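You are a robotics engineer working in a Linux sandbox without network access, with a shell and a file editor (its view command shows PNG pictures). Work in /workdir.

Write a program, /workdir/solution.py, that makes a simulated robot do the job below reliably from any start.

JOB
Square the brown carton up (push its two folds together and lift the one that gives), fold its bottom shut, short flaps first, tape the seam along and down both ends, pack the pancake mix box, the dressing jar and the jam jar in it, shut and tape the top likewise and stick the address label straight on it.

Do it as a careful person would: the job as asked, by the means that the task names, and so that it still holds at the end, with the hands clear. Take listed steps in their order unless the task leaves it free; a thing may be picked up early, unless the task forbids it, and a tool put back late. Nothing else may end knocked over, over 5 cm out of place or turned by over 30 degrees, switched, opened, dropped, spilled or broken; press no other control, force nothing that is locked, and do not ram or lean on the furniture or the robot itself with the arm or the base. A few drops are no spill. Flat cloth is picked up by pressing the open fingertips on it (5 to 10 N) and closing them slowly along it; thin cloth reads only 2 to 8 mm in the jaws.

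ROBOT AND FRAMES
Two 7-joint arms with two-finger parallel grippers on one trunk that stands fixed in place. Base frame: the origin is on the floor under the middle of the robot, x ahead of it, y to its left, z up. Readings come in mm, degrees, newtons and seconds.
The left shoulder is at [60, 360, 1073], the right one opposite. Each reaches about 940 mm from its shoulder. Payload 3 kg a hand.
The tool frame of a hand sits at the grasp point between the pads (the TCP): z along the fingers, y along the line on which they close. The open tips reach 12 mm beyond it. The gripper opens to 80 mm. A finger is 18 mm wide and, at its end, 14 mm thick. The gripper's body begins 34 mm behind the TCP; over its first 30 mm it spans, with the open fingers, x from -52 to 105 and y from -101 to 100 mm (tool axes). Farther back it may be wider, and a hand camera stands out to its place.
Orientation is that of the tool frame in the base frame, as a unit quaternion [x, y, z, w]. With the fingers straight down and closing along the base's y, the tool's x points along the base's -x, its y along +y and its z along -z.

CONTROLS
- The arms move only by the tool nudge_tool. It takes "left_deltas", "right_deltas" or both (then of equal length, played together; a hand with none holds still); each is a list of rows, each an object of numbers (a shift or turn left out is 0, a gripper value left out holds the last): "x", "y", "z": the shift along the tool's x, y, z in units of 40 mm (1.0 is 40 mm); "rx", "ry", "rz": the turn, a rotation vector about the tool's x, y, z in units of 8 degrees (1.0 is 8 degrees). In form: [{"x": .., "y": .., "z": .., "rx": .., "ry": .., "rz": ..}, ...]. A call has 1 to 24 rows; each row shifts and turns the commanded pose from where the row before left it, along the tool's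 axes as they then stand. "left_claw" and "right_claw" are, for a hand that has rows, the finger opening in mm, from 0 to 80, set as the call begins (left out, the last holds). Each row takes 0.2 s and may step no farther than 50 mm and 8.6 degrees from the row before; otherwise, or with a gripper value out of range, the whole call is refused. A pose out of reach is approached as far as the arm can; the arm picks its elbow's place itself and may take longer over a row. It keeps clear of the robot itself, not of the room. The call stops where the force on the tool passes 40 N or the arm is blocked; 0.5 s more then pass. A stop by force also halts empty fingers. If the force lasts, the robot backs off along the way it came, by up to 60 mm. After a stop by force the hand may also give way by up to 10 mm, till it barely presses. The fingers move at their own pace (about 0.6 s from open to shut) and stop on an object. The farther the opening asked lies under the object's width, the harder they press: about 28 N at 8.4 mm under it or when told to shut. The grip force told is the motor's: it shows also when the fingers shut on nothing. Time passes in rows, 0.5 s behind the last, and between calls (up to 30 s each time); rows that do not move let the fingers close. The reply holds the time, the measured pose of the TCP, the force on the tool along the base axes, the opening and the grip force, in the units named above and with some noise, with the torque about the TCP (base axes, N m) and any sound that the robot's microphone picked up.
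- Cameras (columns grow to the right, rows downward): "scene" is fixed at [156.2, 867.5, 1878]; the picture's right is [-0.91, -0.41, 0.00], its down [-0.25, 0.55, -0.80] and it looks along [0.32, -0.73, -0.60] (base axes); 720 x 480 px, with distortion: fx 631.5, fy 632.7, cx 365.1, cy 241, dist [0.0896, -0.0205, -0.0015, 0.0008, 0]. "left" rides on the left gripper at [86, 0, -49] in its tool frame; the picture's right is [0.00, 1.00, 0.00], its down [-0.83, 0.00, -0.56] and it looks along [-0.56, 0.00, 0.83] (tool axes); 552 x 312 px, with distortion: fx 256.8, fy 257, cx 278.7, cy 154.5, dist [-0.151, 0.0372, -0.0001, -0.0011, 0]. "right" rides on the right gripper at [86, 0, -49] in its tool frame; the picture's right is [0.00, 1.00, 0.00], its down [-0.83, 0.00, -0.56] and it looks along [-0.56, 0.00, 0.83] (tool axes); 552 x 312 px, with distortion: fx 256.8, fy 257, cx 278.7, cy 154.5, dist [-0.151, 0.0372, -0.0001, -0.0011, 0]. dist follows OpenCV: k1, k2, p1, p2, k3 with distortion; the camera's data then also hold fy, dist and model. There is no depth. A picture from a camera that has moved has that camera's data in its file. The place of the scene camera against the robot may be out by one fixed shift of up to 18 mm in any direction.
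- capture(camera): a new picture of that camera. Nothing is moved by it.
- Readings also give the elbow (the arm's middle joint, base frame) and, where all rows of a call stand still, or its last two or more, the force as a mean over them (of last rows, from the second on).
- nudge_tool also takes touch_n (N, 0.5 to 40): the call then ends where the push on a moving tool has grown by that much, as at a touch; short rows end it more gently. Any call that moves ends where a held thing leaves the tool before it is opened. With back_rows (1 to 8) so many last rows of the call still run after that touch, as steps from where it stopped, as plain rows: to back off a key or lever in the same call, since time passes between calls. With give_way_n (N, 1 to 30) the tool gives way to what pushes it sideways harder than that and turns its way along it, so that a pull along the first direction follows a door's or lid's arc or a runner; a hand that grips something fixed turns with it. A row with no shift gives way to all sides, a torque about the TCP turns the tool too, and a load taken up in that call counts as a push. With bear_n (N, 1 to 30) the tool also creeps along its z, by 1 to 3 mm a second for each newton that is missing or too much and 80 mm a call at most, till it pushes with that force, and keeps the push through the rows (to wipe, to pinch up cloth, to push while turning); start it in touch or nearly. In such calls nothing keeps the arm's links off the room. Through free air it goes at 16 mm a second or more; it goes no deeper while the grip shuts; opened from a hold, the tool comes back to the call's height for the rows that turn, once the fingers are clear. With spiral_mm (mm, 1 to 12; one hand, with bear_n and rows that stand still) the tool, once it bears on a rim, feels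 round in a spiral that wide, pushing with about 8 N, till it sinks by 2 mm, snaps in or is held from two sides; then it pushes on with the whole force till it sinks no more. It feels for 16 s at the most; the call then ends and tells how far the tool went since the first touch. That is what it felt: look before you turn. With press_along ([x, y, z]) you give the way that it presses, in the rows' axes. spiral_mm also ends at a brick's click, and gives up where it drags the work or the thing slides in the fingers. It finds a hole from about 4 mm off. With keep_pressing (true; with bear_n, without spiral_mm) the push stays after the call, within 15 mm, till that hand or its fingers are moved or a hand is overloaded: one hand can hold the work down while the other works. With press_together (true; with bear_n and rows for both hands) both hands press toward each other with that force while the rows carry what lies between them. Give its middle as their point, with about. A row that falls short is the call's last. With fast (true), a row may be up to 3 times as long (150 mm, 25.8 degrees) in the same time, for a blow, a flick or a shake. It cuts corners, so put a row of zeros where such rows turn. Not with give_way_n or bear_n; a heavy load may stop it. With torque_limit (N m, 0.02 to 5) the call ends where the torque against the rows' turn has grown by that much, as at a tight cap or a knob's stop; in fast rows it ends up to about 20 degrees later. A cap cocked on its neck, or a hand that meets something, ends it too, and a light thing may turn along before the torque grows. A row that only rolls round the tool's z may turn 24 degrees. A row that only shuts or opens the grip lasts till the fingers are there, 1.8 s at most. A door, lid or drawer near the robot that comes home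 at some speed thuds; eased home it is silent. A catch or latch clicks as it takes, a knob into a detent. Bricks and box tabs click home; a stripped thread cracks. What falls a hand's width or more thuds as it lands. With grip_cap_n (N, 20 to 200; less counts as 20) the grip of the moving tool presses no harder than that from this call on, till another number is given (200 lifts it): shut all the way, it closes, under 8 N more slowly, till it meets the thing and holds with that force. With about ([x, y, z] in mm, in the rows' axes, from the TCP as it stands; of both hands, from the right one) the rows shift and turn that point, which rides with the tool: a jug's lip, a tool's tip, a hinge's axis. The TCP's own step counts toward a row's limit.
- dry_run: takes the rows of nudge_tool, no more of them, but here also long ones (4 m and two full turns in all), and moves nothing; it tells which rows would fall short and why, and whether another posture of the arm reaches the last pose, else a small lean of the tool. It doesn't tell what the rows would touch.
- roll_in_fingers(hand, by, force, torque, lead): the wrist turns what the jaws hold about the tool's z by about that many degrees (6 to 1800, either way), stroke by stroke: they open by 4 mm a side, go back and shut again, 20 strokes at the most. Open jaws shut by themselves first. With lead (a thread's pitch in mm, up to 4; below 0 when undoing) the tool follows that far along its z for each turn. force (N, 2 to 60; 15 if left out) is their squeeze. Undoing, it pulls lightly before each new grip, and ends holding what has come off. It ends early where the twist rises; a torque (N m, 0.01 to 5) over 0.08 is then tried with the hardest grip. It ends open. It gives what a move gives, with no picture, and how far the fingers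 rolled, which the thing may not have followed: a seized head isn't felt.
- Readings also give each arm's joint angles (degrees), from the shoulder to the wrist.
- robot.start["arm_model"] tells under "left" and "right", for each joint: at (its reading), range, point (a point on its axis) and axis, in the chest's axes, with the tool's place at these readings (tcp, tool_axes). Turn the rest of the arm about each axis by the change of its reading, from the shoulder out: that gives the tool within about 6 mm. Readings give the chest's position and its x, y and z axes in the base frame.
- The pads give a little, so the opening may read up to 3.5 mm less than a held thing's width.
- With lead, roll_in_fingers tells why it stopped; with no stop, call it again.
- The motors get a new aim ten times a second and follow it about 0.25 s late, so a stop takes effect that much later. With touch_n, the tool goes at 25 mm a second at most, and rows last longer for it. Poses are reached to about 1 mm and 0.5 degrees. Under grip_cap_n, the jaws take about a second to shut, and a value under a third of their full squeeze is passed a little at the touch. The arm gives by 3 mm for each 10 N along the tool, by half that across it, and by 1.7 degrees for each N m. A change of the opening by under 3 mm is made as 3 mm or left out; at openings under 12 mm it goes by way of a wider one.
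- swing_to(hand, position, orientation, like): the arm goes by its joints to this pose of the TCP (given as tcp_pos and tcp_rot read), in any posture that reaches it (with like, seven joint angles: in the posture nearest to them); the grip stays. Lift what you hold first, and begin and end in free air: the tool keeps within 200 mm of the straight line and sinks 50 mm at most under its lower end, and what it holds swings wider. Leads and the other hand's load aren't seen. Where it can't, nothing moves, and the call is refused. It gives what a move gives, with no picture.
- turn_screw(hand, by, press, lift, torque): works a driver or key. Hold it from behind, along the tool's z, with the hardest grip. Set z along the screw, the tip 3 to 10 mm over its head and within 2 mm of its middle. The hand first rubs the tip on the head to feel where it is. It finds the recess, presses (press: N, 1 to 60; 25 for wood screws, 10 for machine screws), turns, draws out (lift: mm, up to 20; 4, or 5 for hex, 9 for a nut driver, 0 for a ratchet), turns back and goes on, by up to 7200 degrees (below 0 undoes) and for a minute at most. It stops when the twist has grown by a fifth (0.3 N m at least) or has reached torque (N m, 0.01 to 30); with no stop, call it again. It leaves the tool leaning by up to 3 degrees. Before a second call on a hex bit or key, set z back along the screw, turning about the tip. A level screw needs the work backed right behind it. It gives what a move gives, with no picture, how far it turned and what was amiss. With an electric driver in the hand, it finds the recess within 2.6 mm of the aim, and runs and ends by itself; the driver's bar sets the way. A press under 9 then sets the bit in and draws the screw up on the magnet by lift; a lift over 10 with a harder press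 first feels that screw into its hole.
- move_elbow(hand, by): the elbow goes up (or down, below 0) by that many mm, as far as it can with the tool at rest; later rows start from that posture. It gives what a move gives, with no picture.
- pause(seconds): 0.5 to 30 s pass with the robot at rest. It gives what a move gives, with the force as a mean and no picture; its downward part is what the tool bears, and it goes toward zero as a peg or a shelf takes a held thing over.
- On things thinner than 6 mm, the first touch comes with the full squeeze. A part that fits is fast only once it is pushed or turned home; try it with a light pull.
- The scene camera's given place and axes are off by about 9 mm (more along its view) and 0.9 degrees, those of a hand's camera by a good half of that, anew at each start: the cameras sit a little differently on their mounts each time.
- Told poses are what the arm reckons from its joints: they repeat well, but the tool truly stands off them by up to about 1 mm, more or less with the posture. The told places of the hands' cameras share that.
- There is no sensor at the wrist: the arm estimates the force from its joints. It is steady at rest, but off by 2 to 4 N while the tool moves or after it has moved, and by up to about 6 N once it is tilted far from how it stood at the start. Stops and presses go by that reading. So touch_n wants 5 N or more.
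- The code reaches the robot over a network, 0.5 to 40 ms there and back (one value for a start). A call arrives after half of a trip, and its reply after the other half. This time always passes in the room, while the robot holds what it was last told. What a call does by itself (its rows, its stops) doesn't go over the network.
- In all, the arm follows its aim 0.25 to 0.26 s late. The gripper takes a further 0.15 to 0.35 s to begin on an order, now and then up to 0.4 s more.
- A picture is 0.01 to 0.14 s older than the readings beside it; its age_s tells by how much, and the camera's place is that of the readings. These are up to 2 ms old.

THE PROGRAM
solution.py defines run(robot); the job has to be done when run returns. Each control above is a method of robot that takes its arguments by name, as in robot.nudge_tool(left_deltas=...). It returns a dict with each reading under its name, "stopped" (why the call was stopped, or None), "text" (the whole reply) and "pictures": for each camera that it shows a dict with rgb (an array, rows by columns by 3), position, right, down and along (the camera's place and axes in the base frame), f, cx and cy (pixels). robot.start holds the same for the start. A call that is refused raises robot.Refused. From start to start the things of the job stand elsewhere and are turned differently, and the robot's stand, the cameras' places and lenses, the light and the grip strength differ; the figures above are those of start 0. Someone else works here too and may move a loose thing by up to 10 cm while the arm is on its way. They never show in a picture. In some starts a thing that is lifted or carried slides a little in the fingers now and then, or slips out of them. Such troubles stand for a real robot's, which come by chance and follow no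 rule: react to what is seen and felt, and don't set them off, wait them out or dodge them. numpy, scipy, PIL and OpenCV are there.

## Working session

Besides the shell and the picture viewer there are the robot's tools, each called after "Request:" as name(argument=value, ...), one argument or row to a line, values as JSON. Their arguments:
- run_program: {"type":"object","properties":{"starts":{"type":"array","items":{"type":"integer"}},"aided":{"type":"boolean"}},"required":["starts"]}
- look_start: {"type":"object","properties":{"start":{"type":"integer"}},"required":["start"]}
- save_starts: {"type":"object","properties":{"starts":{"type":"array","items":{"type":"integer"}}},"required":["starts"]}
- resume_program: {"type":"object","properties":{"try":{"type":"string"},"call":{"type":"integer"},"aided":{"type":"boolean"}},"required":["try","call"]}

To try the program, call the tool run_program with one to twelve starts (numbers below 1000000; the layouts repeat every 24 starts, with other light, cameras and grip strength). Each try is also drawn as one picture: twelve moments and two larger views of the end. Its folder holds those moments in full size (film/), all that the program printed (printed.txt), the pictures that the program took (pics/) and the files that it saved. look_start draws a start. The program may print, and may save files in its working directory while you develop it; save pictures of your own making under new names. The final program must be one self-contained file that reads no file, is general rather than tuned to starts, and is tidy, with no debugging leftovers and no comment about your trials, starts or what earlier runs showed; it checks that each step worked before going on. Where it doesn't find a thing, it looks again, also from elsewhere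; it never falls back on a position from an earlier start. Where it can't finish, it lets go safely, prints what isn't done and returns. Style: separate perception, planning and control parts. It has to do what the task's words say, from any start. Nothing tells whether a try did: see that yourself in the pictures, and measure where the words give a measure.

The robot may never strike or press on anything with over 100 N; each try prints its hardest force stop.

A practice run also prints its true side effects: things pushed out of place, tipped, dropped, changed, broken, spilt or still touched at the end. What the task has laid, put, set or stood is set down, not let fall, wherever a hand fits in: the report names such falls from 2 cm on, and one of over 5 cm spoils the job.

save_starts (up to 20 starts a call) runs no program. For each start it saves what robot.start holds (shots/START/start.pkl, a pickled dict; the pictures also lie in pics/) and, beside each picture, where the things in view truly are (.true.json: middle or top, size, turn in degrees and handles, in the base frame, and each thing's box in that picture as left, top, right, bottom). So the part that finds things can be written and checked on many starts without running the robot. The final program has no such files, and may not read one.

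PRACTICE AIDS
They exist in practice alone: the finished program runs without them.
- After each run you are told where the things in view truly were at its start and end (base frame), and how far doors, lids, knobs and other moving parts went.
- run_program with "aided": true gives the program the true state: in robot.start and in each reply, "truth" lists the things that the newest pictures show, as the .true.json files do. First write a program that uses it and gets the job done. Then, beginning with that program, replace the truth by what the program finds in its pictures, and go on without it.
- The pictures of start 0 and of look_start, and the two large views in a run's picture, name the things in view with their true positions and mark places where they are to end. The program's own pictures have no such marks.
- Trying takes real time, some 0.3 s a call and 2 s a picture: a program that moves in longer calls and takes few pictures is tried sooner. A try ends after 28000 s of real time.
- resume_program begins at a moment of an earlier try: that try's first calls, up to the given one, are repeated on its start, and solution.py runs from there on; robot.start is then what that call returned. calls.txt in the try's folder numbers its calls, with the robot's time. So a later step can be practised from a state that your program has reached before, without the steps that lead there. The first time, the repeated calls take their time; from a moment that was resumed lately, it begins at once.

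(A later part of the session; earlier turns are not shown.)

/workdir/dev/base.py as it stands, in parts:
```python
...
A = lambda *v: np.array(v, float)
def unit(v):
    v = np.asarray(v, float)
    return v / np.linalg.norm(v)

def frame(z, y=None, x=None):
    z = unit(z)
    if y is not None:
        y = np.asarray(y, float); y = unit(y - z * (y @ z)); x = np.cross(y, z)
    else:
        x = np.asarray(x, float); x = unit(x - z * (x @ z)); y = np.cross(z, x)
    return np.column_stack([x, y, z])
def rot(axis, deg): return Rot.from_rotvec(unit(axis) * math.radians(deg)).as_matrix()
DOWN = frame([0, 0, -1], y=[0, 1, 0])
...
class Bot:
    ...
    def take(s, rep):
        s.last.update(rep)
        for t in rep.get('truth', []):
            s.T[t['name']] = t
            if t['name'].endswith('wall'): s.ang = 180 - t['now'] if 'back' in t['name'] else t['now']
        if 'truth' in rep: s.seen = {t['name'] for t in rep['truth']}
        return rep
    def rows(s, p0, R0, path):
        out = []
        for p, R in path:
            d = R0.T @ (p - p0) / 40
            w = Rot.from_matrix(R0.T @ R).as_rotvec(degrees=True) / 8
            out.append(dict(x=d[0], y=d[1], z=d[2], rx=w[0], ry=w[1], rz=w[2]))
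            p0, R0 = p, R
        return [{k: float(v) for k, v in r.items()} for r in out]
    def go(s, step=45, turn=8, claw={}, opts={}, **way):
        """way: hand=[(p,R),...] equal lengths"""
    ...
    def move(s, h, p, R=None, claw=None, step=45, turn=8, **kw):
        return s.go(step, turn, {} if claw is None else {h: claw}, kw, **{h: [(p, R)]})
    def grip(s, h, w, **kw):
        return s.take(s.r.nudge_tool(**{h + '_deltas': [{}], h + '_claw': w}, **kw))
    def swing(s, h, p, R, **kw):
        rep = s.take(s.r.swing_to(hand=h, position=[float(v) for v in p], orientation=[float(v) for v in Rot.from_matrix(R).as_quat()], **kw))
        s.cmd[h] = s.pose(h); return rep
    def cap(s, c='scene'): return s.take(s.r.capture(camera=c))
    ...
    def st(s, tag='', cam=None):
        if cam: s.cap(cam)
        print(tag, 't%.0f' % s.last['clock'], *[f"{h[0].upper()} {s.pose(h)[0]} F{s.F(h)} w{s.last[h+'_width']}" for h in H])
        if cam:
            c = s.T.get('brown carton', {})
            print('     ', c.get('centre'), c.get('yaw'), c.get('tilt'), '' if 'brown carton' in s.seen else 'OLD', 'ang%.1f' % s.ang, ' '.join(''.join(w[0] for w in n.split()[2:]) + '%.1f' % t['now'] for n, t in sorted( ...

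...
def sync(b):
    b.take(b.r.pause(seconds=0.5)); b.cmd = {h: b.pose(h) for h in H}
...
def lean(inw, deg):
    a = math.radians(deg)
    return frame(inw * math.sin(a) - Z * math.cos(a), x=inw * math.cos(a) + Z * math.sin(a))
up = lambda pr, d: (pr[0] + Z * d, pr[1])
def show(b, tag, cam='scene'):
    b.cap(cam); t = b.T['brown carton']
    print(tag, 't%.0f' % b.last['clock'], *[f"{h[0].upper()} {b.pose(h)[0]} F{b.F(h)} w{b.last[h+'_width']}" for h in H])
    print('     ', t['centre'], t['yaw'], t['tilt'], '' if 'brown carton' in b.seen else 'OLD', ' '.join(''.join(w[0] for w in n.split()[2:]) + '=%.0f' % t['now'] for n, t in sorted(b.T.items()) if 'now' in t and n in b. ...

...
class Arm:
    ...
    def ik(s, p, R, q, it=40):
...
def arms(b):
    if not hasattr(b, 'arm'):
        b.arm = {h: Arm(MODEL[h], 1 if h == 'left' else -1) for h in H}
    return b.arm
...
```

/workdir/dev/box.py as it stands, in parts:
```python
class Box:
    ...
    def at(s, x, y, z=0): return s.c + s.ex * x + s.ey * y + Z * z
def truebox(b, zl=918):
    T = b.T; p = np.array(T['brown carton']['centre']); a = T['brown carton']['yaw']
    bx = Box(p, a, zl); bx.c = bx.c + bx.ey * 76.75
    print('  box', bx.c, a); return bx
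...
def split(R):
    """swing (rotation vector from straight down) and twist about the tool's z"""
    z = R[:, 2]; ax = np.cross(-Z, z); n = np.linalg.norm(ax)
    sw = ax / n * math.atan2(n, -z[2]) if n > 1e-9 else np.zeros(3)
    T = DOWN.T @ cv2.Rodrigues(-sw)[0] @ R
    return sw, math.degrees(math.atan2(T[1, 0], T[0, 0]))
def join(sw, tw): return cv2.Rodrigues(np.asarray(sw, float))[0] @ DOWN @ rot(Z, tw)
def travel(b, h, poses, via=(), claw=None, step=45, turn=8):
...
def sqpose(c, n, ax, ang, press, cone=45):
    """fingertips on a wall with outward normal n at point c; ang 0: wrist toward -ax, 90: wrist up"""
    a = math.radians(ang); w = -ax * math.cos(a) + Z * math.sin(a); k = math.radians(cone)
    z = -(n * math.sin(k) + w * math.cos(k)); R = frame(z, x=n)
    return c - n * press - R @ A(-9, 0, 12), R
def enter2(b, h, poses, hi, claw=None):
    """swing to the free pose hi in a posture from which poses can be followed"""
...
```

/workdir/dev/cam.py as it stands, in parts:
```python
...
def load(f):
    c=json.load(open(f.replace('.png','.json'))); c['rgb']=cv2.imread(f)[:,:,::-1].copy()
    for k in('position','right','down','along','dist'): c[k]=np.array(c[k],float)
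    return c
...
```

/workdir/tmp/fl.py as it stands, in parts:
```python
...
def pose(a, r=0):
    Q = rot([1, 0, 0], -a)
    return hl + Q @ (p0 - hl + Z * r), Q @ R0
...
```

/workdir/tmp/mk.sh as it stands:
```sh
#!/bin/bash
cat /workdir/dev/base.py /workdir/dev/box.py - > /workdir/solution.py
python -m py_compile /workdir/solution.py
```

Request:
resume_program(
  try="044_start11",
  call=351,
  aided=true,
)

```text
start 11: the program crashed; ended at 466 s after 5 calls; force stops 0; side effects: none; picture: runs/045_start11/film.png
truly, at the start (base frame, mm): brown carton middle [707.0, -255.0, 742.0], turned -90.0 degrees; pancake mix box middle [578.0, 11.0, 761.0], turned 94.0 degrees; brown carton inside top [662.0, -255.0, 818.0], turned -90.0 degrees; dressing jar middle [779.0, -50.0, 772.0], turned 37.0 degrees; jam jar middle [723.0, 80.0, 772.0], turned -146.0 degrees; address label middle [687.0, -615.0, 815.0], turned -90.0 degrees; brown carton back bottom flap middle [618.0, -405.0, 751.0], turned to 0.0 degrees (shut 90.0, open 0.0); brown carton right bottom flap middle [622.0, -435.0, 744.0], turned to -0.0 degrees (shut 90.0, open 0.0); brown carton front bottom flap middle [618.0, -255.0, 742.0], turned to 0.0 degrees (shut 90.0, open 0.0); brown carton left bottom flap middle [622.0, -225.0, 748.0], turned to 0.0 degrees (shut 90.0, open 0.0); brown carton back wall middle [707.0, -405.0, 751.0], turned to 178.0 degrees (shut 90.0, open 0.0); brown carton right wall middle [707.0, -435.0, 744.0], turned to 2.0 degrees (shut 90.0, open 0.0); brown carton left wall middle [707.0, -225.0, 748.0], turned to 2.0 degrees (shut 90.0, open 0.0)
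truly, at the end (base frame, mm): brown carton middle [633.0, -279.0, 866.0], turned 7.0 degrees; brown carton inside top [623.0, -203.0, 911.0], turned 7.0 degrees; address label middle [687.0, -615.0, 815.0], turned -90.0 degrees; brown carton front bottom flap middle [628.0, -242.0, 917.0], turned to 90.1 degrees (shut 90.0, open 0.0); brown carton back bottom flap middle [618.0, -165.0, 917.0], turned to 90.3 degrees (shut 90.0, open 0.0); brown carton left wall middle [517.0, -217.0, 866.0], turned to 89.8 degrees (shut 90.0, open 0.0); brown carton right wall middle [729.0, -189.0, 866.0], turned to 89.8 degrees (shut 90.0, open 0.0); brown carton front top flap middle [633.0, -279.0, 778.0], turned to 0.7 degrees (shut 90.0, open 0.0); brown carton back wall middle [613.0, -127.0, 866.0], turned to 90.2 degrees (shut 90.0, open 0.0); brown carton left top flap middle [517.0, -217.0, 782.0], turned to 0.0 degrees (shut 90.0, open 0.0); brown carton right top flap middle [729.0, -189.0, 782.0], turned to -0.0 degrees (shut 90.0, open 0.0); brown carton back top flap middle [613.0, -128.0, 778.0], turned to 2.0 degrees (shut 90.0, open 0.0); label feeder middle [713.0, -615.0, 777.0], turned -90.0 degrees; red tape gun middle [917.0, -597.0, 769.0], turned 96.0 degrees; leaflet middle [971.0, -120.0, 885.0], turned -90.0 degrees
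truly, parts that move: brown carton back bottom flap turns from 90 (shut) to 0 (open) degrees: 0 at the start, 0 to 90.3 on the way, 90.3 at the end; brown carton right bottom flap turns from 90 (shut) to 0 (open) degrees: -0 at the start, -0 to -0 on the way, -0 at the end; brown carton front bottom flap turns from 90 (shut) to 0 (open) degrees: 0 at the start, 0 to 90.2 on the way, 90.1 at the end; brown carton left bottom flap turns from 90 (shut) to 0 (open) degrees: 0 at the start, 0 to 90 on the way, 90 at the end; brown carton back wall turns from 90 (shut) to 0 (open) degrees: 178 at the start, 90.2 to 178 on the way, 90.2 at the end; brown carton right wall turns from 90 (shut) to 0 (open) degrees: 2 at the start, 2 to 89.8 on the way, 89.8 at the end; brown carton left wall turns from 90 (shut) to 0 (open) degrees: 2 at the start, 2 to 89.8 on the way, 89.8 at the end; brown carton back top flap turns from 90 (shut) to 0 (open) degrees: 0.7 at the start, 0.7 to 2 on the way, 2 at the end
  box [ 623.6 -202.8  918. ] 7.0
  plan right (array([ -88.,   55.,   83.,  135.,   32.,   18., -171.]), 25)
  swung [-88.6, 56.8, 83.5, 134.8, 27.6, 17.2, -168.3]
  plan left None
Traceback (most recent call last):
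  File "solution.py", line 270, in run
    enter2(b, h, [(p, R), both(c, ex, 0, 0)[h][0]] + [both(cc, e, a, 0)[h][0] for a, cc, e in seq], (p + Z * 120, R), claw=40)
    ~~~~~~^^^^^^^^^^^^^^^^^^^^^^^^^^^^^^^^^^^^^^^^^^^^^^^^^^^^^^^^^^^^^^^^^^^^^^^^^^^^^^^^^^^^^^^^^^^^^^^^^^^^^^^^^^^^^^^^^^^^
  File "solution.py", line 258, in enter2
    b.swing(h, *hi, like=[float(v) for v in best[1]])
                                            ~~~~^^^
TypeError: 'NoneType' object is not subscriptable
```

```bash
cd /workdir; tmp/mk.sh <<'EOF'
def run(robot):
    b = Bot(robot); sync(b); b.cap()
    bx = truebox(b); c = bx.at(0, 0, -52); ex, ey = bx.ex, bx.ey
    def both(c, ex, ang, press):
        ey = np.cross(Z, ex)
        return dict(left=[sqpose(c + ey * 78.5, ey, ex, 75, press, 50)], right=[sqpose(c - ey * 78.5, -ey, ex, ang + 35, press)])
    X = rot(Z, -10)[:, 0]
    seq = [(0, c + Z * 15, ex), (15, A(640, -240, 905), ex), (45, A(670, -250, 920), X), (75, A(680, -250, 890), X), (90, A(680, -250, 860), X), (90, A(680, -250, 848), X)]
    b.grip('right', 60)
    for h, side in (('left', 1),):
        p, R = both(c, ex, 0, -60)[h][0]
        enter2(b, h, [(p, R), both(c, ex, 0, 0)[h][0]] + [both(cc, e, a, 0)[h][0] for a, cc, e in seq], (p + Z * 120, R), claw=0)
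    b.go(step=20, **both(c + Z * 20, ex, 0, -30))
    b.go(step=10, **both(c, ex, 0, -4)); b.go(step=2, **both(c, ex, 0, 4)); show(b, 'squeezed'); print(b.last['left_joint angles'], b.last['right_joint angles'], b.last['left_elbow'])
    for ang, cc, e in seq:
        b.go(step=8, turn=3, **both(cc, e, ang, 4))
        if ang in (15, 45, 90): show(b, 'turn %d' % ang)
    print(b.last['left_joint angles'], b.last['right_joint angles'])
    c = A(680, -250, 848)
    b.go(step=3, **both(c, X, 90, -15)); show(b, 'off')
    b.go(step=10, turn=6, **both(c, X, 45, -15)); b.go(step=10, turn=6, **both(c, X, 0, -15))
    c = c - X * 10
    b.go(step=5, **both(c, X, 0, -4)); b.go(step=2, **both(c, X, 0, 4)); show(b, 'squeezed')
    for ang, z in [(0, 860), (20, 880), (45, 875), (70, 845), (90, 815), (90, 804)]:
        b.go(step=8, turn=3, **both(A(670, -250, z), X, ang, 4))
        if ang in (45, 90): show(b, 'turn %d' % ang)
    b.go(step=3, **both(A(670, -250, 804), X, 90, -15)); show(b, 'off')
EOF
```

```text
(no output)
```

Request:
resume_program(
  try="045_start11",
  call=356,
  aided=true,
)

```text
start 11: the program ran to its end; ended at 508 s after 37 calls; force stops 0; side effects: none; picture: runs/046_start11/film.png
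truly, at the start (base frame, mm): brown carton middle [707.0, -255.0, 742.0], turned -90.0 degrees; pancake mix box middle [578.0, 11.0, 761.0], turned 94.0 degrees; brown carton inside top [662.0, -255.0, 818.0], turned -90.0 degrees; dressing jar middle [779.0, -50.0, 772.0], turned 37.0 degrees; jam jar middle [723.0, 80.0, 772.0], turned -146.0 degrees; address label middle [687.0, -615.0, 815.0], turned -90.0 degrees; brown carton back bottom flap middle [618.0, -405.0, 751.0], turned to 0.0 degrees (shut 90.0, open 0.0); brown carton right bottom flap middle [622.0, -435.0, 744.0], turned to -0.0 degrees (shut 90.0, open 0.0); brown carton front bottom flap middle [618.0, -255.0, 742.0], turned to 0.0 degrees (shut 90.0, open 0.0); brown carton left bottom flap middle [622.0, -225.0, 748.0], turned to 0.0 degrees (shut 90.0, open 0.0); brown carton back wall middle [707.0, -405.0, 751.0], turned to 178.0 degrees (shut 90.0, open 0.0); brown carton right wall middle [707.0, -435.0, 744.0], turned to 2.0 degrees (shut 90.0, open 0.0); brown carton left wall middle [707.0, -225.0, 748.0], turned to 2.0 degrees (shut 90.0, open 0.0)
truly, at the end (base frame, mm): brown carton middle [657.0, -325.0, 792.0], turned 170.0 degrees; dressing jar middle [779.0, -50.0, 772.0], turned 37.0 degrees; address label middle [687.0, -615.0, 815.0], turned -90.0 degrees; brown carton back wall middle [682.0, -173.0, 792.0], turned to 90.2 degrees (shut 90.0, open 0.0); brown carton front top flap middle [657.0, -325.0, 881.0], turned to 0.6 degrees (shut 90.0, open 0.0); brown carton back top flap middle [682.0, -174.0, 881.0], turned to 1.2 degrees (shut 90.0, open 0.0); brown carton back bottom flap middle [676.0, -211.0, 742.0], turned to 90.0 degrees (shut 90.0, open 0.0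); brown carton front bottom flap middle [663.0, -287.0, 742.0], turned to 90.1 degrees (shut 90.0, open 0.0); brown carton left bottom flap middle [737.0, -261.0, 745.0], turned to 89.7 degrees (shut 90.0, open 0.0); brown carton left wall middle [775.0, -267.0, 792.0], turned to 89.8 degrees (shut 90.0, open 0.0); brown carton right wall middle [564.0, -231.0, 792.0], turned to 89.8 degrees (shut 90.0, open 0.0); brown carton left top flap middle [775.0, -267.0, 877.0], turned to 0.0 degrees (shut 90.0, open 0.0); brown carton right top flap middle [565.0, -232.0, 877.0], turned to 1.3 degrees (shut 90.0, open 0.0); label feeder middle [713.0, -615.0, 777.0], turned -90.0 degrees; leaflet middle [971.0, -120.0, 885.0], turned -90.0 degrees; red tape gun middle [917.0, -597.0, 769.0], turned 96.0 degrees
truly, parts that move: brown carton back bottom flap turns from 90 (shut) to 0 (open) degrees: 0 at the start, 0 to 90.3 on the way, 90 at the end; brown carton right bottom flap turns from 90 (shut) to 0 (open) degrees: -0 at the start, -0 to -0 on the way, -0 at the end; brown carton front bottom flap turns from 90 (shut) to 0 (open) degrees: 0 at the start, 0 to 90.1 on the way, 90.1 at the end; brown carton left bottom flap turns from 90 (shut) to 0 (open) degrees: 0 at the start, 0 to 90 on the way, 89.7 at the end; brown carton back wall turns from 90 (shut) to 0 (open) degrees: 178 at the start, 90.2 to 178 on the way, 90.2 at the end; brown carton right wall turns from 90 (shut) to 0 (open) degrees: 2 at the start, 2 to 89.8 on the way, 89.8 at the end; brown carton left wall turns from 90 (shut) to 0 (open) degrees: 2 at the start, 2 to 89.8 on the way, 89.8 at the end; brown carton front top flap turns from 90 (shut) to 0 (open) degrees: 0.7 at the start, 0.6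 to 0.7 on the way, 0.6 at the end
4.,  114.,   89.,   28., -131.]), 41)
  swung [38.2, 19.3, -2.6, 114.0, 89.3, 27.4, -131.4]
squeezed t475 L [ 613.5 -110.3  866.4] F[-0.8  7.6 -2.5] w0.0 R [ 633.1 -296.3  867.2] F[ 0.8 -7.9  1.7] w59.8
      [633.0, -279.0, 866.0] 7.0 90  bbf=90 btf=1 bw=90 fbf=90 lbf=90 lw=90 rw=90
[41.1, 38.6, -1.3, 100.2, 104.1, 24.7, -144.4] [-76.9, 72.8, 72.3, 135.6, 22.4, 1.2, -177.1] [258.1, 190.0, 1269.0]
turn 15 t478 L [ 629.7 -147.5  904.4] F[-0.8  9.2 -3.7] w0.0 R [ 649.6 -333.6  906.7] F[ 0.1 -6.2  0.4] w60.0
      [649.0, -316.0, 905.0] 7.0 91  bbf=90 btf=1 bw=90 fbf=90 ftf=1 lbf=90 lw=90 rw=90
turn 45 t481 L [ 687.2 -157.6  919.7] F[ 0.9  8.2 -3.8] w0.0 R [ 654.3 -342.1  922.1] F[-1.4 -7.5  0.9] w60.0
      [658.0, -325.0, 920.0] -12.0 92  bbf=90 btf=1 bw=90 fbf=90 ftf=1 lbf=90 lw=90 rw=90
turn 90 t486 L [ 696.7 -157.9  860.6] F[ 1.2  7.6 -1.8] w0.0 R [ 665.4 -342.6  861.4] F[-1.6 -4.8  3.1] w60.0
      [666.0, -325.0, 857.0] -15.0 90  bbf=90 btf=1 bw=90 fbf=90 ftf=1 lbf=90 lw=90 rtf=3 rw=90
turn 90 t487 L [ 697.5 -157.7  851. ] F[2.1 6.9 1.1] w0.0 R [ 665.3 -342.3  850.3] F[-1.3 -5.5  6.2] w59.8
      [667.0, -325.0, 848.0] 76.0 90  bbf=90 btf=1 bw=90 fbf=90 ftf=1 lbf=90 lw=90 rtf=1 rw=90
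[37.6, 57.7, -5.0, 70.5, 76.8, 43.1, -126.9] [-41.5, 52.1, 37.9, 92.6, 17.8, 72.8, -83.2]
off t489 L [ 698.4 -143.   849. ] F[ 0.9 -0.3 -2.9] w0.0 R [ 662.3 -357.2  849.8] F[0.4 1.  3.3] w59.8
      [667.0, -325.0, 848.0] 80.0 90  bbf=90 btf=1 bw=90 fbf=90 ftf=1 lbf=90 lw=90 rtf=1 rw=90
squeezed t496 L [ 687.1 -155.7  848.3] F[ 0.8  7.4 -3. ] w0.0 R [ 652.8 -339.6  848.7] F[-4.2 -5.8  2.8] w59.8
      [667.0, -325.0, 848.0] 81.0 90  bbf=90 btf=1 bw=90 fbf=90 ftf=1 lbf=90 lw=90 rtf=1 rw=90
turn 45 t501 L [ 687.6 -157.4  876.1] F[ 1.3  7.3 -4.7] w0.0 R [ 653.9 -341.6  876.6] F[-1.9 -8.   2.1] w60.0
      [665.0, -326.0, 868.0] 171.0 91  bbf=90 btf=1 bw=90 fbf=90 ftf=1 lbf=90 lw=90 rtf=1 rw=90
turn 90 t505 L [ 687.  -157.5  815.1] F[ 1.8  6.1 -2.6] w0.0 R [ 656.2 -342.3  816.3] F[-0.6 -6.6  3. ] w60.0
      [658.0, -326.0, 804.0] 171.0 91  bbf=90 btf=1 bw=90 fbf=90 lbf=90 lw=90 rtf=1 rw=90
turn 90 t506 L [ 687.2 -157.5  804.7] F[0.8 6.7 0.3] w0.0 R [ 655.9 -342.2  805.2] F[-0.7 -5.1  3.5] w60.0
      [658.0, -325.0, 793.0] 170.0 90  bbf=90 btf=1 bw=90 fbf=90 lbf=90 lw=90 rtf=1 rw=90
off t508 L [ 688.6 -142.5  805.1] F[-0.5 -0.9 -4. ] w0.0 R [ 652.7 -357.3  805.1] F[-0.4  0.6  2.6] w59.8
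      [657.0, -325.0, 792.0] 170.0 90  bbf=90 btf=1 bw=90 fbf=90 lbf=90 lw=90 rtf=1 rw=90
```

```bash
cd /workdir
tail -1 runs/046_start11/calls.txt
cat >> dev/box.py <<'EOF'
def upbox(b):
    T = b.T; p = np.array(T['brown carton']['centre']); a = T['brown carton']['yaw'] - 180
    bx = Box(p, a, 843); bx.c = bx.c + bx.ey * 76.75
    print('  box', bx.c, a); return bx
def spreadpose(bx, side, a, lam, r=64, x=0):
    """fingertips on the inner face of a long flap that stands a degrees outward"""
    out = side * bx.ey; f = math.radians(a)
    d = out * math.sin(f) + Z * math.cos(f); R = frame(-out * math.sin(math.radians(lam)) - Z * math.cos(math.radians(lam)), x=out)
    n = out * math.cos(f) - Z * math.sin(f)
    sup = max((R @ A(sx, 0, 12) for sx in (9, -9)), key=lambda v: v @ n)
    return bx.at(x, side * 75, 0) + d * r - sup, R
EOF
tmp/mk.sh <<'EOF'
def run(robot):
    b = Bot(robot); sync(b); b.cap()
    bx = upbox(b)
    both = lambda a, lam, r=64: dict(left=[spreadpose(bx, 1, a, lam, r)], right=[spreadpose(bx, -1, a, lam, r)])
    b.go(left=[(b.cmd['left'][0] + bx.ey * 40 + Z * 170, None)], right=[(b.cmd['right'][0] - bx.ey * 40 + Z * 170, None)])
    for h in H:
        travel(b, h, [both(-10, 22, 105)[h][0], both(-10, 22)[h][0], both(60, 15)[h][0], both(120, 8)[h][0]], claw=50)
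    b.go(step=8, **both(-14, 22)); show(b, 'in')
    prev = 0
    for top in (30, 60, 90, 110, 130):
        lam = lambda a: np.interp(a, [0, 40, 90], [22, 20, 8])
        W = [both(a, lam(a)) for a in range(prev, top + 1, 10)]
        b.go(step=8, **{h: [w[h][0] for w in W] for h in H}); show(b, 'spread %d' % top); prev = top
    W = [both(a, lam(a)) for a in range(130, 29, -10)]
    b.go(step=8, **{h: [w[h][0] for w in W] for h in H}); show(b, 'off')
    b.take(robot.pause(seconds=20)); show(b, 'later')
EOF
```

```text
393 508.2 s capture
```

Request:
resume_program(
  try="046_start11",
  call=393,
  aided=true,
)

```text
start 11: the program ran to its end; ended at 552 s after 21 calls; force stops 0; side effects: none; picture: runs/047_start11/film.png
truly, at the start (base frame, mm): brown carton middle [707.0, -255.0, 742.0], turned -90.0 degrees; pancake mix box middle [578.0, 11.0, 761.0], turned 94.0 degrees; brown carton inside top [662.0, -255.0, 818.0], turned -90.0 degrees; dressing jar middle [779.0, -50.0, 772.0], turned 37.0 degrees; jam jar middle [723.0, 80.0, 772.0], turned -146.0 degrees; address label middle [687.0, -615.0, 815.0], turned -90.0 degrees; brown carton back bottom flap middle [618.0, -405.0, 751.0], turned to 0.0 degrees (shut 90.0, open 0.0); brown carton right bottom flap middle [622.0, -435.0, 744.0], turned to -0.0 degrees (shut 90.0, open 0.0); brown carton front bottom flap middle [618.0, -255.0, 742.0], turned to 0.0 degrees (shut 90.0, open 0.0); brown carton left bottom flap middle [622.0, -225.0, 748.0], turned to 0.0 degrees (shut 90.0, open 0.0); brown carton back wall middle [707.0, -405.0, 751.0], turned to 178.0 degrees (shut 90.0, open 0.0); brown carton right wall middle [707.0, -435.0, 744.0], turned to 2.0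 degrees (shut 90.0, open 0.0); brown carton left wall middle [707.0, -225.0, 748.0], turned to 2.0 degrees (shut 90.0, open 0.0)
truly, at the end (base frame, mm): brown carton middle [656.0, -325.0, 792.0], turned 170.0 degrees; pancake mix box middle [578.0, 11.0, 761.0], turned 94.0 degrees; dressing jar middle [779.0, -50.0, 772.0], turned 37.0 degrees; jam jar middle [723.0, 80.0, 772.0], turned -146.0 degrees; address label middle [687.0, -615.0, 815.0], turned -90.0 degrees; brown carton back top flap middle [688.0, -138.0, 857.0], turned to -68.5 degrees (shut 90.0, open 0.0); brown carton front top flap middle [650.0, -360.0, 857.0], turned to -67.9 degrees (shut 90.0, open 0.0); brown carton back wall middle [682.0, -173.0, 792.0], turned to 90.2 degrees (shut 90.0, open 0.0); brown carton left top flap middle [774.0, -267.0, 877.0], turned to 0.0 degrees (shut 90.0, open 0.0); brown carton right top flap middle [564.0, -231.0, 877.0], turned to 1.3 degrees (shut 90.0, open 0.0); brown carton back bottom flap middle [675.0, -211.0, 742.0], turned to 90.0 degrees (shut 90.0, open 0.0); brown carton front bottom flap middle [662.0, -287.0, 742.0], turned to 90.0 degrees (shut 90.0, open 0.0); brown carton left wall middle [774.0, -267.0, 792.0], turned to 89.8 degrees (shut 90.0, open 0.0); brown carton right wall middle [563.0, -231.0, 792.0], turned to 89.8 degrees (shut 90.0, open 0.0); brown carton left bottom flap middle [736.0, -261.0, 745.0], turned to 89.7 degrees (shut 90.0, open 0.0); brown carton right bottom flap middle [601.0, -237.0, 745.0], turned to 89.7 degrees (shut 90.0, open 0.0)
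truly, parts that move: brown carton back bottom flap turns from 90 (shut) to 0 (open) degrees: 0 at the start, 0 to 90.3 on the way, 90 at the end; brown carton right bottom flap turns from 90 (shut) to 0 (open) degrees: -0 at the start, -0 to 89.7 on the way, 89.7 at the end; brown carton front bottom flap turns from 90 (shut) to 0 (open) degrees: 0 at the start, 0 to 90.1 on the way, 90 at the end; brown carton left bottom flap turns from 90 (shut) to 0 (open) degrees: 0 at the start, 0 to 90 on the way, 89.7 at the end; brown carton back wall turns from 90 (shut) to 0 (open) degrees: 178 at the start, 90.2 to 178 on the way, 90.2 at the end; brown carton right wall turns from 90 (shut) to 0 (open) degrees: 2 at the start, 2 to 89.8 on the way, 89.8 at the end; brown carton left wall turns from 90 (shut) to 0 (open) degrees: 2 at the start, 2 to 89.8 on the way, 89.8 at the end; brown carton front top flap turns from 90 (shut) to 0 (open) degrees: 0.7 at the start, -130.1 to 0.7 on the way, -67.9 at the end
  box [ 670.3 -249.4  843. ] -10.0
  travel left -7 34
  travel right -15 54
in t517 L [ 679.9 -193.7  919.5] F[-0.3  1.5 -0.8] w50.2 R [ 660.5 -304.8  919.8] F[ 0.8 -0.3  2.4] w49.9
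      [657.0, -325.0, 792.0] 170.0 90  bbf=90 btf=1 bw=90 fbf=90 ftf=1 lbf=90 lw=90 rtf=1 rw=90
spread 30 t519 L [ 686.7 -150.   914. ] F[ 0.6 -5.1  0.3] w50.2 R [ 652.3 -348.8  914. ] F[2.3 5.  4. ] w49.9
      [656.0, -324.0, 792.0] 170.0 90  bbf=90 btf=-28 bw=90 fbf=90 ftf=-28 lbf=90 lw=90 rtf=1 rw=90
spread 60 t521 L [ 691.9 -126.7  891.2] F[ 0.5 -3.1  3.7] w50.2 R [ 648.8 -372.   890.9] F[0.2 1.3 6.7] w49.8
      [656.0, -324.0, 792.0] 170.0 90  bbf=90 btf=-59 bw=90 fbf=90 ftf=-59 lbf=90 lw=90 rtf=1 rw=90
spread 90 t523 L [ 694.1 -119.2  857.7] F[-1.1  0.9  4. ] w50.2 R [ 647.8 -379.8  858.6] F[ 0.6 -0.3  3.8] w49.9
      [656.0, -324.0, 792.0] 170.0 90  bbf=90 btf=-91 bw=90 fbf=90 ftf=-90 lbf=90 lw=90 rbf=90 rtf=1 rw=90
spread 110 t525 L [ 695.7 -106.   833.7] F[-0.6 -0.5  3.7] w50.2 R [ 645.3 -393.1  834. ] F[-0.4  1.   6.9] w49.9
      [656.0, -324.0, 792.0] 170.0 90  bbf=90 btf=-111 bw=90 fbf=90 ftf=-110 lbf=90 lw=90 rbf=90 rtf=1 rw=90
spread 130 t526 L [ 694.5 -115.8  813.7] F[-1.6  1.3  4.3] w50.2 R [ 646.8 -383.6  814.7] F[ 1.5 -0.3  6.6] w49.9
      [656.0, -324.0, 792.0] 170.0 90  bbf=90 btf=-132 bw=90 fbf=90 ftf=-130 lbf=90 lw=90 rbf=90 rtf=1 rw=90
off t531 L [ 688.7 -147.2  912.1] F[-0.6  1.6 -2. ] w50.2 R [ 652.4 -350.6  913.5] F[-0.2 -1.   2. ] w49.9
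      [656.0, -325.0, 792.0] 170.0 90  bbf=90 btf=-68 bw=90 fbf=90 ftf=-68 lbf=90 lw=90 rtf=1 rw=90
later t552 L [ 688.7 -147.3  912. ] F[-0.3  1.6 -2. ] w50.2 R [ 652.5 -350.7  913.4] F[-0.1 -1.   1.8] w49.9
      [656.0, -325.0, 792.0] 170.0 90  bbf=90 btf=-68 bw=90 fbf=90 ftf=-68 lbf=90 lw=90 rtf=1 rw=90
```

```bash
cd /workdir
tail -3 runs/047_start11/calls.txt; python3 - <<'EOF'
import json,glob,numpy as np
for s in range(24):
    T={}
    for f in glob.glob(f'/workdir/shots/{s}/**/*.true.json',recursive=True):
        d=json.load(open(f)); d=d if isinstance(d,list) else d.get('things',d)
        for t in d: T[t['name']]=t
    o=[]
    for n in ('brown carton','pancake mix box','dressing jar','jam jar','address label'):
        t=T.get(n)
        if t: c=t['centre']; o.append('%s(%d,%d,%d)R%d'%(n[0],c[0],c[1],t['yaw'],np.hypot(c[0]-60,c[1]+360)))
    print(s,*o)
print(T['pancake mix box'],T['jam jar'])
EOF
cat >> dev/box.py <<'EOF'
def endpose(bx, end, a, R, r=58):
    out = end * bx.ex; f = math.radians(a)
    d = out * math.sin(f) + Z * math.cos(f); n = out * math.cos(f) - Z * math.sin(f)
    sup = max((R @ A(sx, 0, 12) for sx in (9, -9)), key=lambda v: v @ n)
    return bx.at(end * 105, 0, -3.5) + d * r - sup, R
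def camlean(camdir, deg):
    """camera toward camdir, raised by deg"""
    return lean(unit(camdir), deg)
EOF
tmp/mk.sh <<'EOF'
def run(robot):
    b = Bot(robot); sync(b); b.cap()
    bx = upbox(b)
    RL, RR = camlean(-bx.ex, -18), camlean(-bx.ex, -3)
    both = lambda a, r=58: dict(left=[endpose(bx, -1, a, RL, r)], right=[endpose(bx, 1, a, RR, r)])
    b.go(**{h: [up(b.cmd[h], 70)] for h in H})
    for h in ('right', 'left'):
        travel(b, h, [both(-8, 115)[h][0], both(-8)[h][0], both(60)[h][0]], claw=50)
    b.go(step=8, **both(-12)); show(b, 'in')
    W = [both(a) for a in range(0, 61, 10)]
    b.go(step=8, **{h: [w[h][0] for w in W] for h in H}); show(b, 'spread')
    b.go(step=8, **both(15)); b.go(**both(10, 130)); show(b, 'off')
    b.move('left', [430, 250, 1100])
    b.cap(); T = b.T
    t = T['pancake mix box']; a = math.radians(t['yaw']); c = A(*t['centre']); u = A(math.cos(a), math.sin(a), 0)
    if u[1] < 0: u = -u
    R = camlean(u, 8); p = A(c[0], c[1], 782 + 3)
    travel(b, 'right', [(p + Z * 200, R), (p, R)], via=[b.cmd['right'][0] + Z * 50], claw=76); b.move('right', p, step=20); b.grip('right', 40); b.st('grip')
    b.move('right', p + Z * 220); b.take(robot.pause(seconds=0.5)); b.st('up')
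    R = camlean(bx.ey, 8); p = bx.at(0, -8, 797 - 843)
    b.move('right', p + Z * 200, R); b.move('right', p + Z * 40, step=20); b.st('above'); b.move('right', p, step=5); show(b, 'down'); b.cap('right')
    b.grip('right', 66); b.move('right', p + Z * 180, step=20); show(b, 'out')
    for name, end in (('dressing jar', 1), ('jam jar', -1)):
        c = A(*T[name]['centre']); R = camlean(A(60, -360, c[2]) - c, -8); p = A(c[0], c[1], 805 + 1)
        travel(b, 'right', [(p + Z * 190, R), (p, R)], claw=76); b.move('right', p, step=20); b.grip('right', 0); b.st('grip')
        b.move('right', p + Z * 210); b.take(robot.pause(seconds=0.5)); b.st('up')
        R = camlean(-end * bx.ex, -8); p = bx.at(end * 62, 0, 822 - 843)
        travel(b, 'right', [(p + Z * 190, R), (p, R)]); b.move('right', p + Z * 15, step=20); b.st('above'); b.move('right', p, step=3); show(b, 'down'); b.cap('right')
        b.grip('right', 66); b.move('right', p + Z * 180, step=20); show(b, 'out')
    b.cap('right')
EOF
```

```text
412 531.3 s capture
413 551.9 s pause
414 551.9 s capture
0 b(740,-252,-101)R688 p(627,-73,-150)R635 d(825,-71,68)R817 j(775,23,-4)R811 a(674,-591,-107)R656
1 b(647,-283,-81)R592 p(620,-51,-74)R639 d(750,-15,-46)R771 j(732,-99,-108)R720 a(657,-616,-76)R649
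2 b(660,-272,-73)R606 p(751,20,-179)R788 d(776,-77,52)R769 j(620,-77,-162)R627 a(688,-606,-81)R674
3 p(639,30,61)R698 d(672,-77,80)R674 j(811,-58,18)R809 a(715,-578,-97)R690
4 b(666,-200,-49)R626 p(408,-7,-57)R495 d(501,-95,-74)R514 j(581,86,9)R685 a(922,-452,-58)R866
5 b(681,-242,-102)R632 p(648,-35,104)R671 d(801,-81,121)R791 j(775,87,156)R843 a(646,-572,-94)R623
6 b(646,-202,-43)R606 p(486,-88,-27)R505 d(479,50,-35)R586 j(585,0,-43)R636 a(910,-423,-27)R852
7 b(707,-255,-90)R655 p(638,47,-108)R706 d(617,-99,-44)R615 j(784,63,93)R838 a(687,-615,-90)R676
8 b(707,-255,-90)R655 p(601,-49,147)R624 d(758,-20,-17)R776 j(836,36,50)R871 a(687,-615,-90)R676
9 b(707,-255,-90)R655 p(657,-83,-139)R658 d(826,21,108)R855 j(693,88,3)R775 a(687,-615,-90)R676
10 b(681,-280,-62)R626 p(621,47,-8)R693 d(804,-62,24)R801 j(730,26,54)R773 a(661,-644,-69)R664
11 b(707,-255,-90)R655 p(578,11,94)R637 d(779,-50,37)R782 j(723,80,-146)R795 a(687,-615,-90)R676
12 b(659,-230,-91)R612 p(613,-52,0)R632 d(806,-34,122)R814 j(630,37,-76)R694 a(688,-590,-88)R668
13 b(655,-188,-38)R619 p(486,-70,90)R515 d(587,-11,-2)R632 j(498,86,21)R625 a(899,-417,-55)R840
14 p(665,72,-45)R743 d(810,-85,26)R798 j(774,36,-124)R816 a(687,-615,-90)R676
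15 b(679,-294,-80)R622 p(665,43,87)R726 d(762,36,27)R805 j(787,-50,74)R790 a(693,-642,-106)R692
16 b(679,-221,-81)R634 p(802,-12,102)R819 d(611,5,-25)R660 j(703,-24,148)R725 a(651,-586,-117)R632
17 b(707,-255,-90)R655 p(634,26,146)R691 d(829,-26,117)R838 j(788,70,-89)R845 a(687,-615,-90)R676
18 b(664,-209,-78)R622 p(614,-4,-79)R658 d(795,-48,93)R798 j(715,15,140)R754 a(637,-576,-97)R616
19 b(698,-269,-74)R644 p(786,38,53)R827 d(692,-98,27)R684 j(665,-20,-177)R693 a(731,-594,-71)R710
20 b(665,-221,-81)R620 p(663,-49,3)R678 d(641,65,-3)R719 j(833,58,-115)R878 a(731,-588,-119)R708
21 p(696,43,90)R752 d(817,80,-142)R875 j(774,-73,9)R769 a(628,-643,-115)R634
22 b(684,-274,-98)R629 p(663,-23,93)R690 d(791,-18,-115)R807 j(788,71,-69)R846 a(662,-632,-82)R660
23 b(707,-255,-90)R655 p(690,32,149)R742 d(742,-115,-94)R724 j(789,54,6)R838 a(687,-615,-90)R676
{'name': 'pancake mix box', 'centre': [690.0, 32.0, 761.0], 'size': [105.0, 54.0, 42.0], 'yaw': 149.0, 'tilt': 0, 'foot_top_z': [740.0, 782.0], 'box': [243, 169, 292, 224]} {'name': 'jam jar', 'centre': [789.0, 54.0, 772.0], 'size': [50.0, 50.0, 65.0], 'yaw': 6.0, 'tilt': 0, 'foot_top_z': [740.0, 805.0], 'box': [266, 216, 289, 250]}
```

Request:
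resume_program(
  try="047_start11",
  call=412,
  aided=true,
)

```text
start 11: the program crashed; ended at 578 s after 29 calls; force stops 0; side effects: pancake mix was dropped, not set down; pancake mix box was let fall 5 cm into its place; picture: runs/048_start11/film.png
truly, at the start (base frame, mm): brown carton middle [707.0, -255.0, 742.0], turned -90.0 degrees; pancake mix box middle [578.0, 11.0, 761.0], turned 94.0 degrees; brown carton inside top [662.0, -255.0, 818.0], turned -90.0 degrees; dressing jar middle [779.0, -50.0, 772.0], turned 37.0 degrees; jam jar middle [723.0, 80.0, 772.0], turned -146.0 degrees; address label middle [687.0, -615.0, 815.0], turned -90.0 degrees; brown carton back bottom flap middle [618.0, -405.0, 751.0], turned to 0.0 degrees (shut 90.0, open 0.0); brown carton right bottom flap middle [622.0, -435.0, 744.0], turned to -0.0 degrees (shut 90.0, open 0.0); brown carton front bottom flap middle [618.0, -255.0, 742.0], turned to 0.0 degrees (shut 90.0, open 0.0); brown carton left bottom flap middle [622.0, -225.0, 748.0], turned to 0.0 degrees (shut 90.0, open 0.0); brown carton back wall middle [707.0, -405.0, 751.0], turned to 178.0 degrees (shut 90.0, open 0.0); brown carton right wall middle [707.0, -435.0, 744.0], turned to 2.0 degrees (shut 90.0, open 0.0); brown carton left wall middle [707.0, -225.0, 748.0], turned to 2.0 degrees (shut 90.0, open 0.0)
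truly, at the end (base frame, mm): brown carton middle [657.0, -326.0, 792.0], turned 170.0 degrees; pancake mix box middle [665.0, -248.0, 766.0], turned 79.0 degrees; brown carton inside top [670.0, -250.0, 748.0], turned 170.0 degrees; address label middle [687.0, -615.0, 815.0], turned -90.0 degrees; brown carton front top flap middle [651.0, -361.0, 858.0], turned to -67.7 degrees (shut 90.0, open 0.0); brown carton right top flap middle [547.0, -229.0, 873.0], turned to -28.0 degrees (shut 90.0, open 0.0); brown carton left top flap middle [792.0, -272.0, 873.0], turned to -27.1 degrees (shut 90.0, open 0.0); brown carton back top flap middle [689.0, -140.0, 857.0], turned to -68.3 degrees (shut 90.0, open 0.0); brown carton back wall middle [683.0, -174.0, 792.0], turned to 90.2 degrees (shut 90.0, open 0.0); brown carton right wall middle [565.0, -232.0, 792.0], turned to 89.8 degrees (shut 90.0, open 0.0); brown carton left wall middle [775.0, -269.0, 792.0], turned to 89.8 degrees (shut 90.0, open 0.0); brown carton front bottom flap middle [663.0, -288.0, 742.0], turned to 90.0 degrees (shut 90.0, open 0.0); brown carton back bottom flap middle [677.0, -212.0, 742.0], turned to 90.0 degrees (shut 90.0, open 0.0); brown carton right bottom flap middle [602.0, -238.0, 745.0], turned to 89.7 degrees (shut 90.0, open 0.0); brown carton left bottom flap middle [738.0, -262.0, 745.0], turned to 89.7 degrees (shut 90.0, open 0.0); leaflet middle [971.0, -120.0, 885.0], turned -90.0 degrees
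truly, parts that move: brown carton back bottom flap turns from 90 (shut) to 0 (open) degrees: 0 at the start, 0 to 90 on the way, 90 at the end; brown carton right bottom flap turns from 90 (shut) to 0 (open) degrees: -0 at the start, -0 to 89.7 on the way, 89.7 at the end; brown carton front bottom flap turns from 90 (shut) to 0 (open) degrees: 0 at the start, 0 to 90.1 on the way, 90 at the end; brown carton left bottom flap turns from 90 (shut) to 0 (open) degrees: 0 at the start, 0 to 89.7 on the way, 89.7 at the end; brown carton back wall turns from 90 (shut) to 0 (open) degrees: 178 at the start, 90.2 to 178 on the way, 90.2 at the end; brown carton right wall turns from 90 (shut) to 0 (open) degrees: 2 at the start, 2 to 89.8 on the way, 89.8 at the end; brown carton left wall turns from 90 (shut) to 0 (open) degrees: 2 at the start, 2 to 89.8 on the way, 89.8 at the end; brown carton front top flap turns from 90 (shut) to 0 (open) degrees: 0.6 at the start, -130.1 to 0.6 on the way, -67.7 at the end
  box [ 669.3 -249.4  843. ] -10.0
  travel right 90 50
  travel left -90 41
  miss left [80.9 69.4 12.2] [44.3, 47.7, -9.4, 64.0, 22.9, 58.8, -52.7]
  miss left [84.6 68.5 69.1] [44.4, 47.7, -9.4, 64.0, 22.9, 58.8, -52.8]
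  miss right [-3.8  0.1 53.4] [-41.0, 54.5, 68.2, 89.6, -54.7, 70.6, 46.5]
in t540 L [ 667.2 -165.6  979.5] F[ 0.2  1.3 -2. ] w50.2 R [ 747.6 -263.8  961.1] F[-0.8  0.2 -0.5] w49.9
      [656.0, -325.0, 792.0] 170.0 90  bbf=90 btf=-68 bw=90 fbf=90 ftf=-68 lbf=90 lw=90 rbf=90 rtf=1 rw=90
spread t547 L [ 521.6 -223.6  884.2] F[ 1.6 -1.8  1.6] w50.2 R [ 813.9 -274.4  881.7] F[-2.3  0.2  2.5] w49.9
      [657.0, -326.0, 792.0] 170.0 90  bbf=90 btf=-68 bw=90 fbf=90 ftf=-68 lbf=90 ltf=-59 lw=90 rbf=90 rtf=-60 rw=90
off t550 L [ 548.2 -228.4  981.5] F[-0.9 -1.3 -1.9] w50.2 R [ 785.9 -269.9  979. ] F[0.  1.4 1.9] w49.9
      [657.0, -326.0, 792.0] 170.0 90  bbf=90 btf=-68 bw=90 fbf=90 ftf=-68 lbf=90 ltf=-27 lw=90 rbf=90 rtf=-28 rw=90
  travel right -284 7
grip t566 L [ 427.9  247.7 1102.5] F[-1.  -1.4 -1. ] w50.2 R [578.2  10.6 786.4] F[-0.4 -0.7  1.2] w53.6
up t569 L [ 427.9  247.7 1102.5] F[-1.2 -1.  -1.2] w50.2 R [ 578.3    9.6 1006.2] F[-1.3  0.6  0.4] w53.6
  miss right [-6.  12.8 52. ] [-58.0, 98.8, 96.3, 109.3, -92.2, 91.7, -208.7]
above t573 L [ 428.   247.7 1102.5] F[-1.5 -1.3 -1.6] w50.2 R [ 661.9 -244.5  889. ] F[ 0.2  1.4 -1.6] w53.6
  miss right [-4.1  9.  53.3] [-58.8, 99.2, 91.8, 109.3, -94.4, 87.6, -209.0]
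down t575 L [ 428.   247.6 1102.5] F[-1.7 -1.  -1.7] w50.2 R [ 663.8 -248.3  850.3] F[ 0.1 -0.7 -1. ] w53.6
      [657.0, -326.0, 792.0] 170.0 90  bbf=90 btf=-68 bw=90 fbf=90 ftf=-68 lbf=90 ltf=-27 lw=90 rtf=-28 rw=90
out t578 L [ 428.   247.7 1102.5] F[-1.1 -1.3 -1.6] w50.2 R [ 667.5 -257.4  977.7] F[-0.4  0.   0.4] w65.6
      [657.0, -326.0, 792.0] 170.0 90  bbf=90 btf=-68 bw=90 ftf=-68 lbf=90 ltf=-27 lw=90 rbf=90 rtf=-28 rw=90
Traceback (most recent call last):
  File "solution.py", line 302, in run
    c = A(*T[name]['centre']); R = camlean(A(60, -360, c[2]) - c, -8); p = A(c[0], c[1], 805 + 1)
           ~^^^^^^
KeyError: 'dressing jar'
```

```bash
cd /workdir
tmp/mk.sh <<'EOF'
def run(robot):
    b = Bot(robot); rs = np.random.RandomState(3); log = []
    b.move('left', [350, 600, 1150])
    def rec(kind, n):
        p, R = b.pose('right'); log.append(dict(kind=kind, n=n, p=list(p), R=R.tolist(), q=b.last['right_joint angles'], t=b.last['clock'], cp=list(b.cmd['right'][0]), cR=b.cmd['right'][1].tolist()))
    arm = arms(b)['right']
    for like in ([0, 20, 0, 110, 0, 50, 0], [-80, 60, 75, 120, 0, 20, -120], [60, 50, -60, 120, 60, 50, 30], [-30, 50, 40, 90, -60, 70, 60]):
        p, R = A(620, -330, 1080), join(A(0, -0.3, 0), rs.uniform(-60, 60))
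        q, ok = arm.ik(p, R, like, 80); b.swing('right', p, R, like=[float(v) for v in q]); rec('swing', 0); print(q.round(), b.last['right_joint angles'])
        b.take(robot.nudge_tool(right_deltas=[{}] * 20)); rec('still', 20)
        for k in range(9):
            p0, R0 = b.cmd['right']
            p = A(rs.uniform(480, 760), rs.uniform(-520, -120), rs.uniform(1000, 1150)); R = join(A(*rs.uniform(-0.45, 0.3, 2), 0), split(R0)[1] + rs.uniform(-50, 50))
            step = [45, 10][k % 2]
            b.move('right', p, R, step=step); rec('move', step)
    json.dump(log, open('log.json', 'w'))
    p0, R0 = b.cmd['right']
    rep = robot.dry_run(right_deltas=b.rows(p0, R0, [(A(600, -300, 900), DOWN), (A(1000, -300, 900), DOWN), (A(400, 560, 1150), DOWN)]))
    print({k: v for k, v in rep.items() if k != 'truth'})
EOF
```

```text
(no output)
```

Request:
run_program(
  starts=[4],
  aided=true,
)

```text
start 4: the program ran to its end; ended at 138 s after 49 calls; force stops 1, the hardest at 40 N; side effects: none; picture: runs/049_start4/film.png
truly, at the start (base frame, mm): brown carton middle [666.0, -200.0, 742.0], turned -49.0 degrees; pancake mix box middle [408.0, -7.0, 761.0], turned -57.0 degrees; brown carton inside top [633.0, -229.0, 818.0], turned -49.0 degrees; dressing jar middle [501.0, -95.0, 772.0], turned -74.0 degrees; jam jar middle [581.0, 86.0, 772.0], turned 9.0 degrees; address label middle [922.0, -452.0, 815.0], turned -58.0 degrees; brown carton left bottom flap middle [583.0, -233.0, 748.0], turned to 0.0 degrees (shut 90.0, open 0.0); brown carton front bottom flap middle [599.0, -258.0, 742.0], turned to 0.0 degrees (shut 90.0, open 0.0); brown carton back bottom flap middle [698.0, -372.0, 751.0], turned to 0.0 degrees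 (shut 90.0, open 0.0); brown carton left wall middle [647.0, -177.0, 748.0], turned to 2.0 degrees (shut 90.0, open 0.0)
truly, at the end (base frame, mm): brown carton middle [666.0, -200.0, 742.0], turned -49.0 degrees; pancake mix box middle [408.0, -7.0, 761.0], turned -57.0 degrees; brown carton inside top [633.0, -229.0, 818.0], turned -49.0 degrees; dressing jar middle [501.0, -95.0, 772.0], turned -74.0 degrees; jam jar middle [581.0, 86.0, 772.0], turned 9.0 degrees; address label middle [922.0, -452.0, 815.0], turned -58.0 degrees; brown carton back bottom flap middle [698.0, -372.0, 751.0], turned to 0.0 degrees (shut 90.0, open 0.0); brown carton front bottom flap middle [599.0, -258.0, 742.0], turned to 0.0 degrees (shut 90.0, open 0.0); brown carton left bottom flap middle [583.0, -233.0, 748.0], turned to 0.0 degrees (shut 90.0, open 0.0); brown carton right bottom flap middle [720.0, -392.0, 744.0], turned to -0.0 degrees (shut 90.0, open 0.0); brown carton back wall middle [765.0, -313.0, 751.0], turned to 178.0 degrees (shut 90.0, open 0.0); brown carton left wall middle [647.0, -177.0, 748.0], turned to 2.0 degrees (shut 90.0, open 0.0); brown carton right wall middle [785.0, -336.0, 744.0], turned to 2.0 degrees (shut 90.0, open 0.0)
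truly, parts that move: brown carton left bottom flap turns from 90 (shut) to 0 (open) degrees: 0 at the start, 0 to 0 on the way, 0 at the end; brown carton front bottom flap turns from 90 (shut) to 0 (open) degrees: 0 at the start, 0 to 0 on the way, 0 at the end; brown carton back bottom flap turns from 90 (shut) to 0 (open) degrees: 0 at the start, 0 to 0 on the way, 0 at the end; brown carton left wall turns from 90 (shut) to 0 (open) degrees: 2 at the start, 2 to 2 on the way, 2 at the end; brown carton right bottom flap turns from 90 (shut) to 0 (open) degrees: -0 at the start, -0 to -0 on the way, -0 at the end; brown carton back wall turns from 90 (shut) to 0 (open) degrees: 178 at the start, 178 to 178 on the way, 178 at the end; brown carton right wall turns from 90 (shut) to 0 (open) degrees: 2 at the start, 2 to 2 on the way, 2 at the end; brown carton back top flap turns from 90 (shut) to 0 (open) degrees: 0 at the start, 0 to 0 on the way, 0 at the end
stopped stopped in row 13 (left hand): the force on the tool passed its limit at 40 N (the readings are from after the stop); the commanded pose is now the measured one
[  2.  -6.   1. 129.  -1.  39.  10.] [1.0, -5.7, 2.1, 129.3, -1.1, 39.3, 10.1]
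[-78. -28.  76. 127.  38.  47. -39.] [-77.3, -26.7, 75.5, 127.6, 36.5, 46.5, -38.5]
[ 106.   22. -106.  128.   30.   44.  -20.] [104.6, 23.7, -105.5, 127.8, 32.4, 45.1, -21.2]
[-63. -14.  65. 129.  18.  41.  31.] [-64.6, -14.5, 65.8, 128.8, 19.0, 41.3, 29.9]
{'stopped': None, 'text': 'right hand would fall short: row 2, 3 (row 2: the arm is stretched; short by 136.0 mm and 0.0 degrees; no clear posture reaches the last pose from here)', 'right hand would fall short': 'row 2, 3 (row 2: the arm is stretched; short by 136.0 mm and 0.0 degrees; no clear posture reaches the last pose from here)', 'pictures': {}}
```

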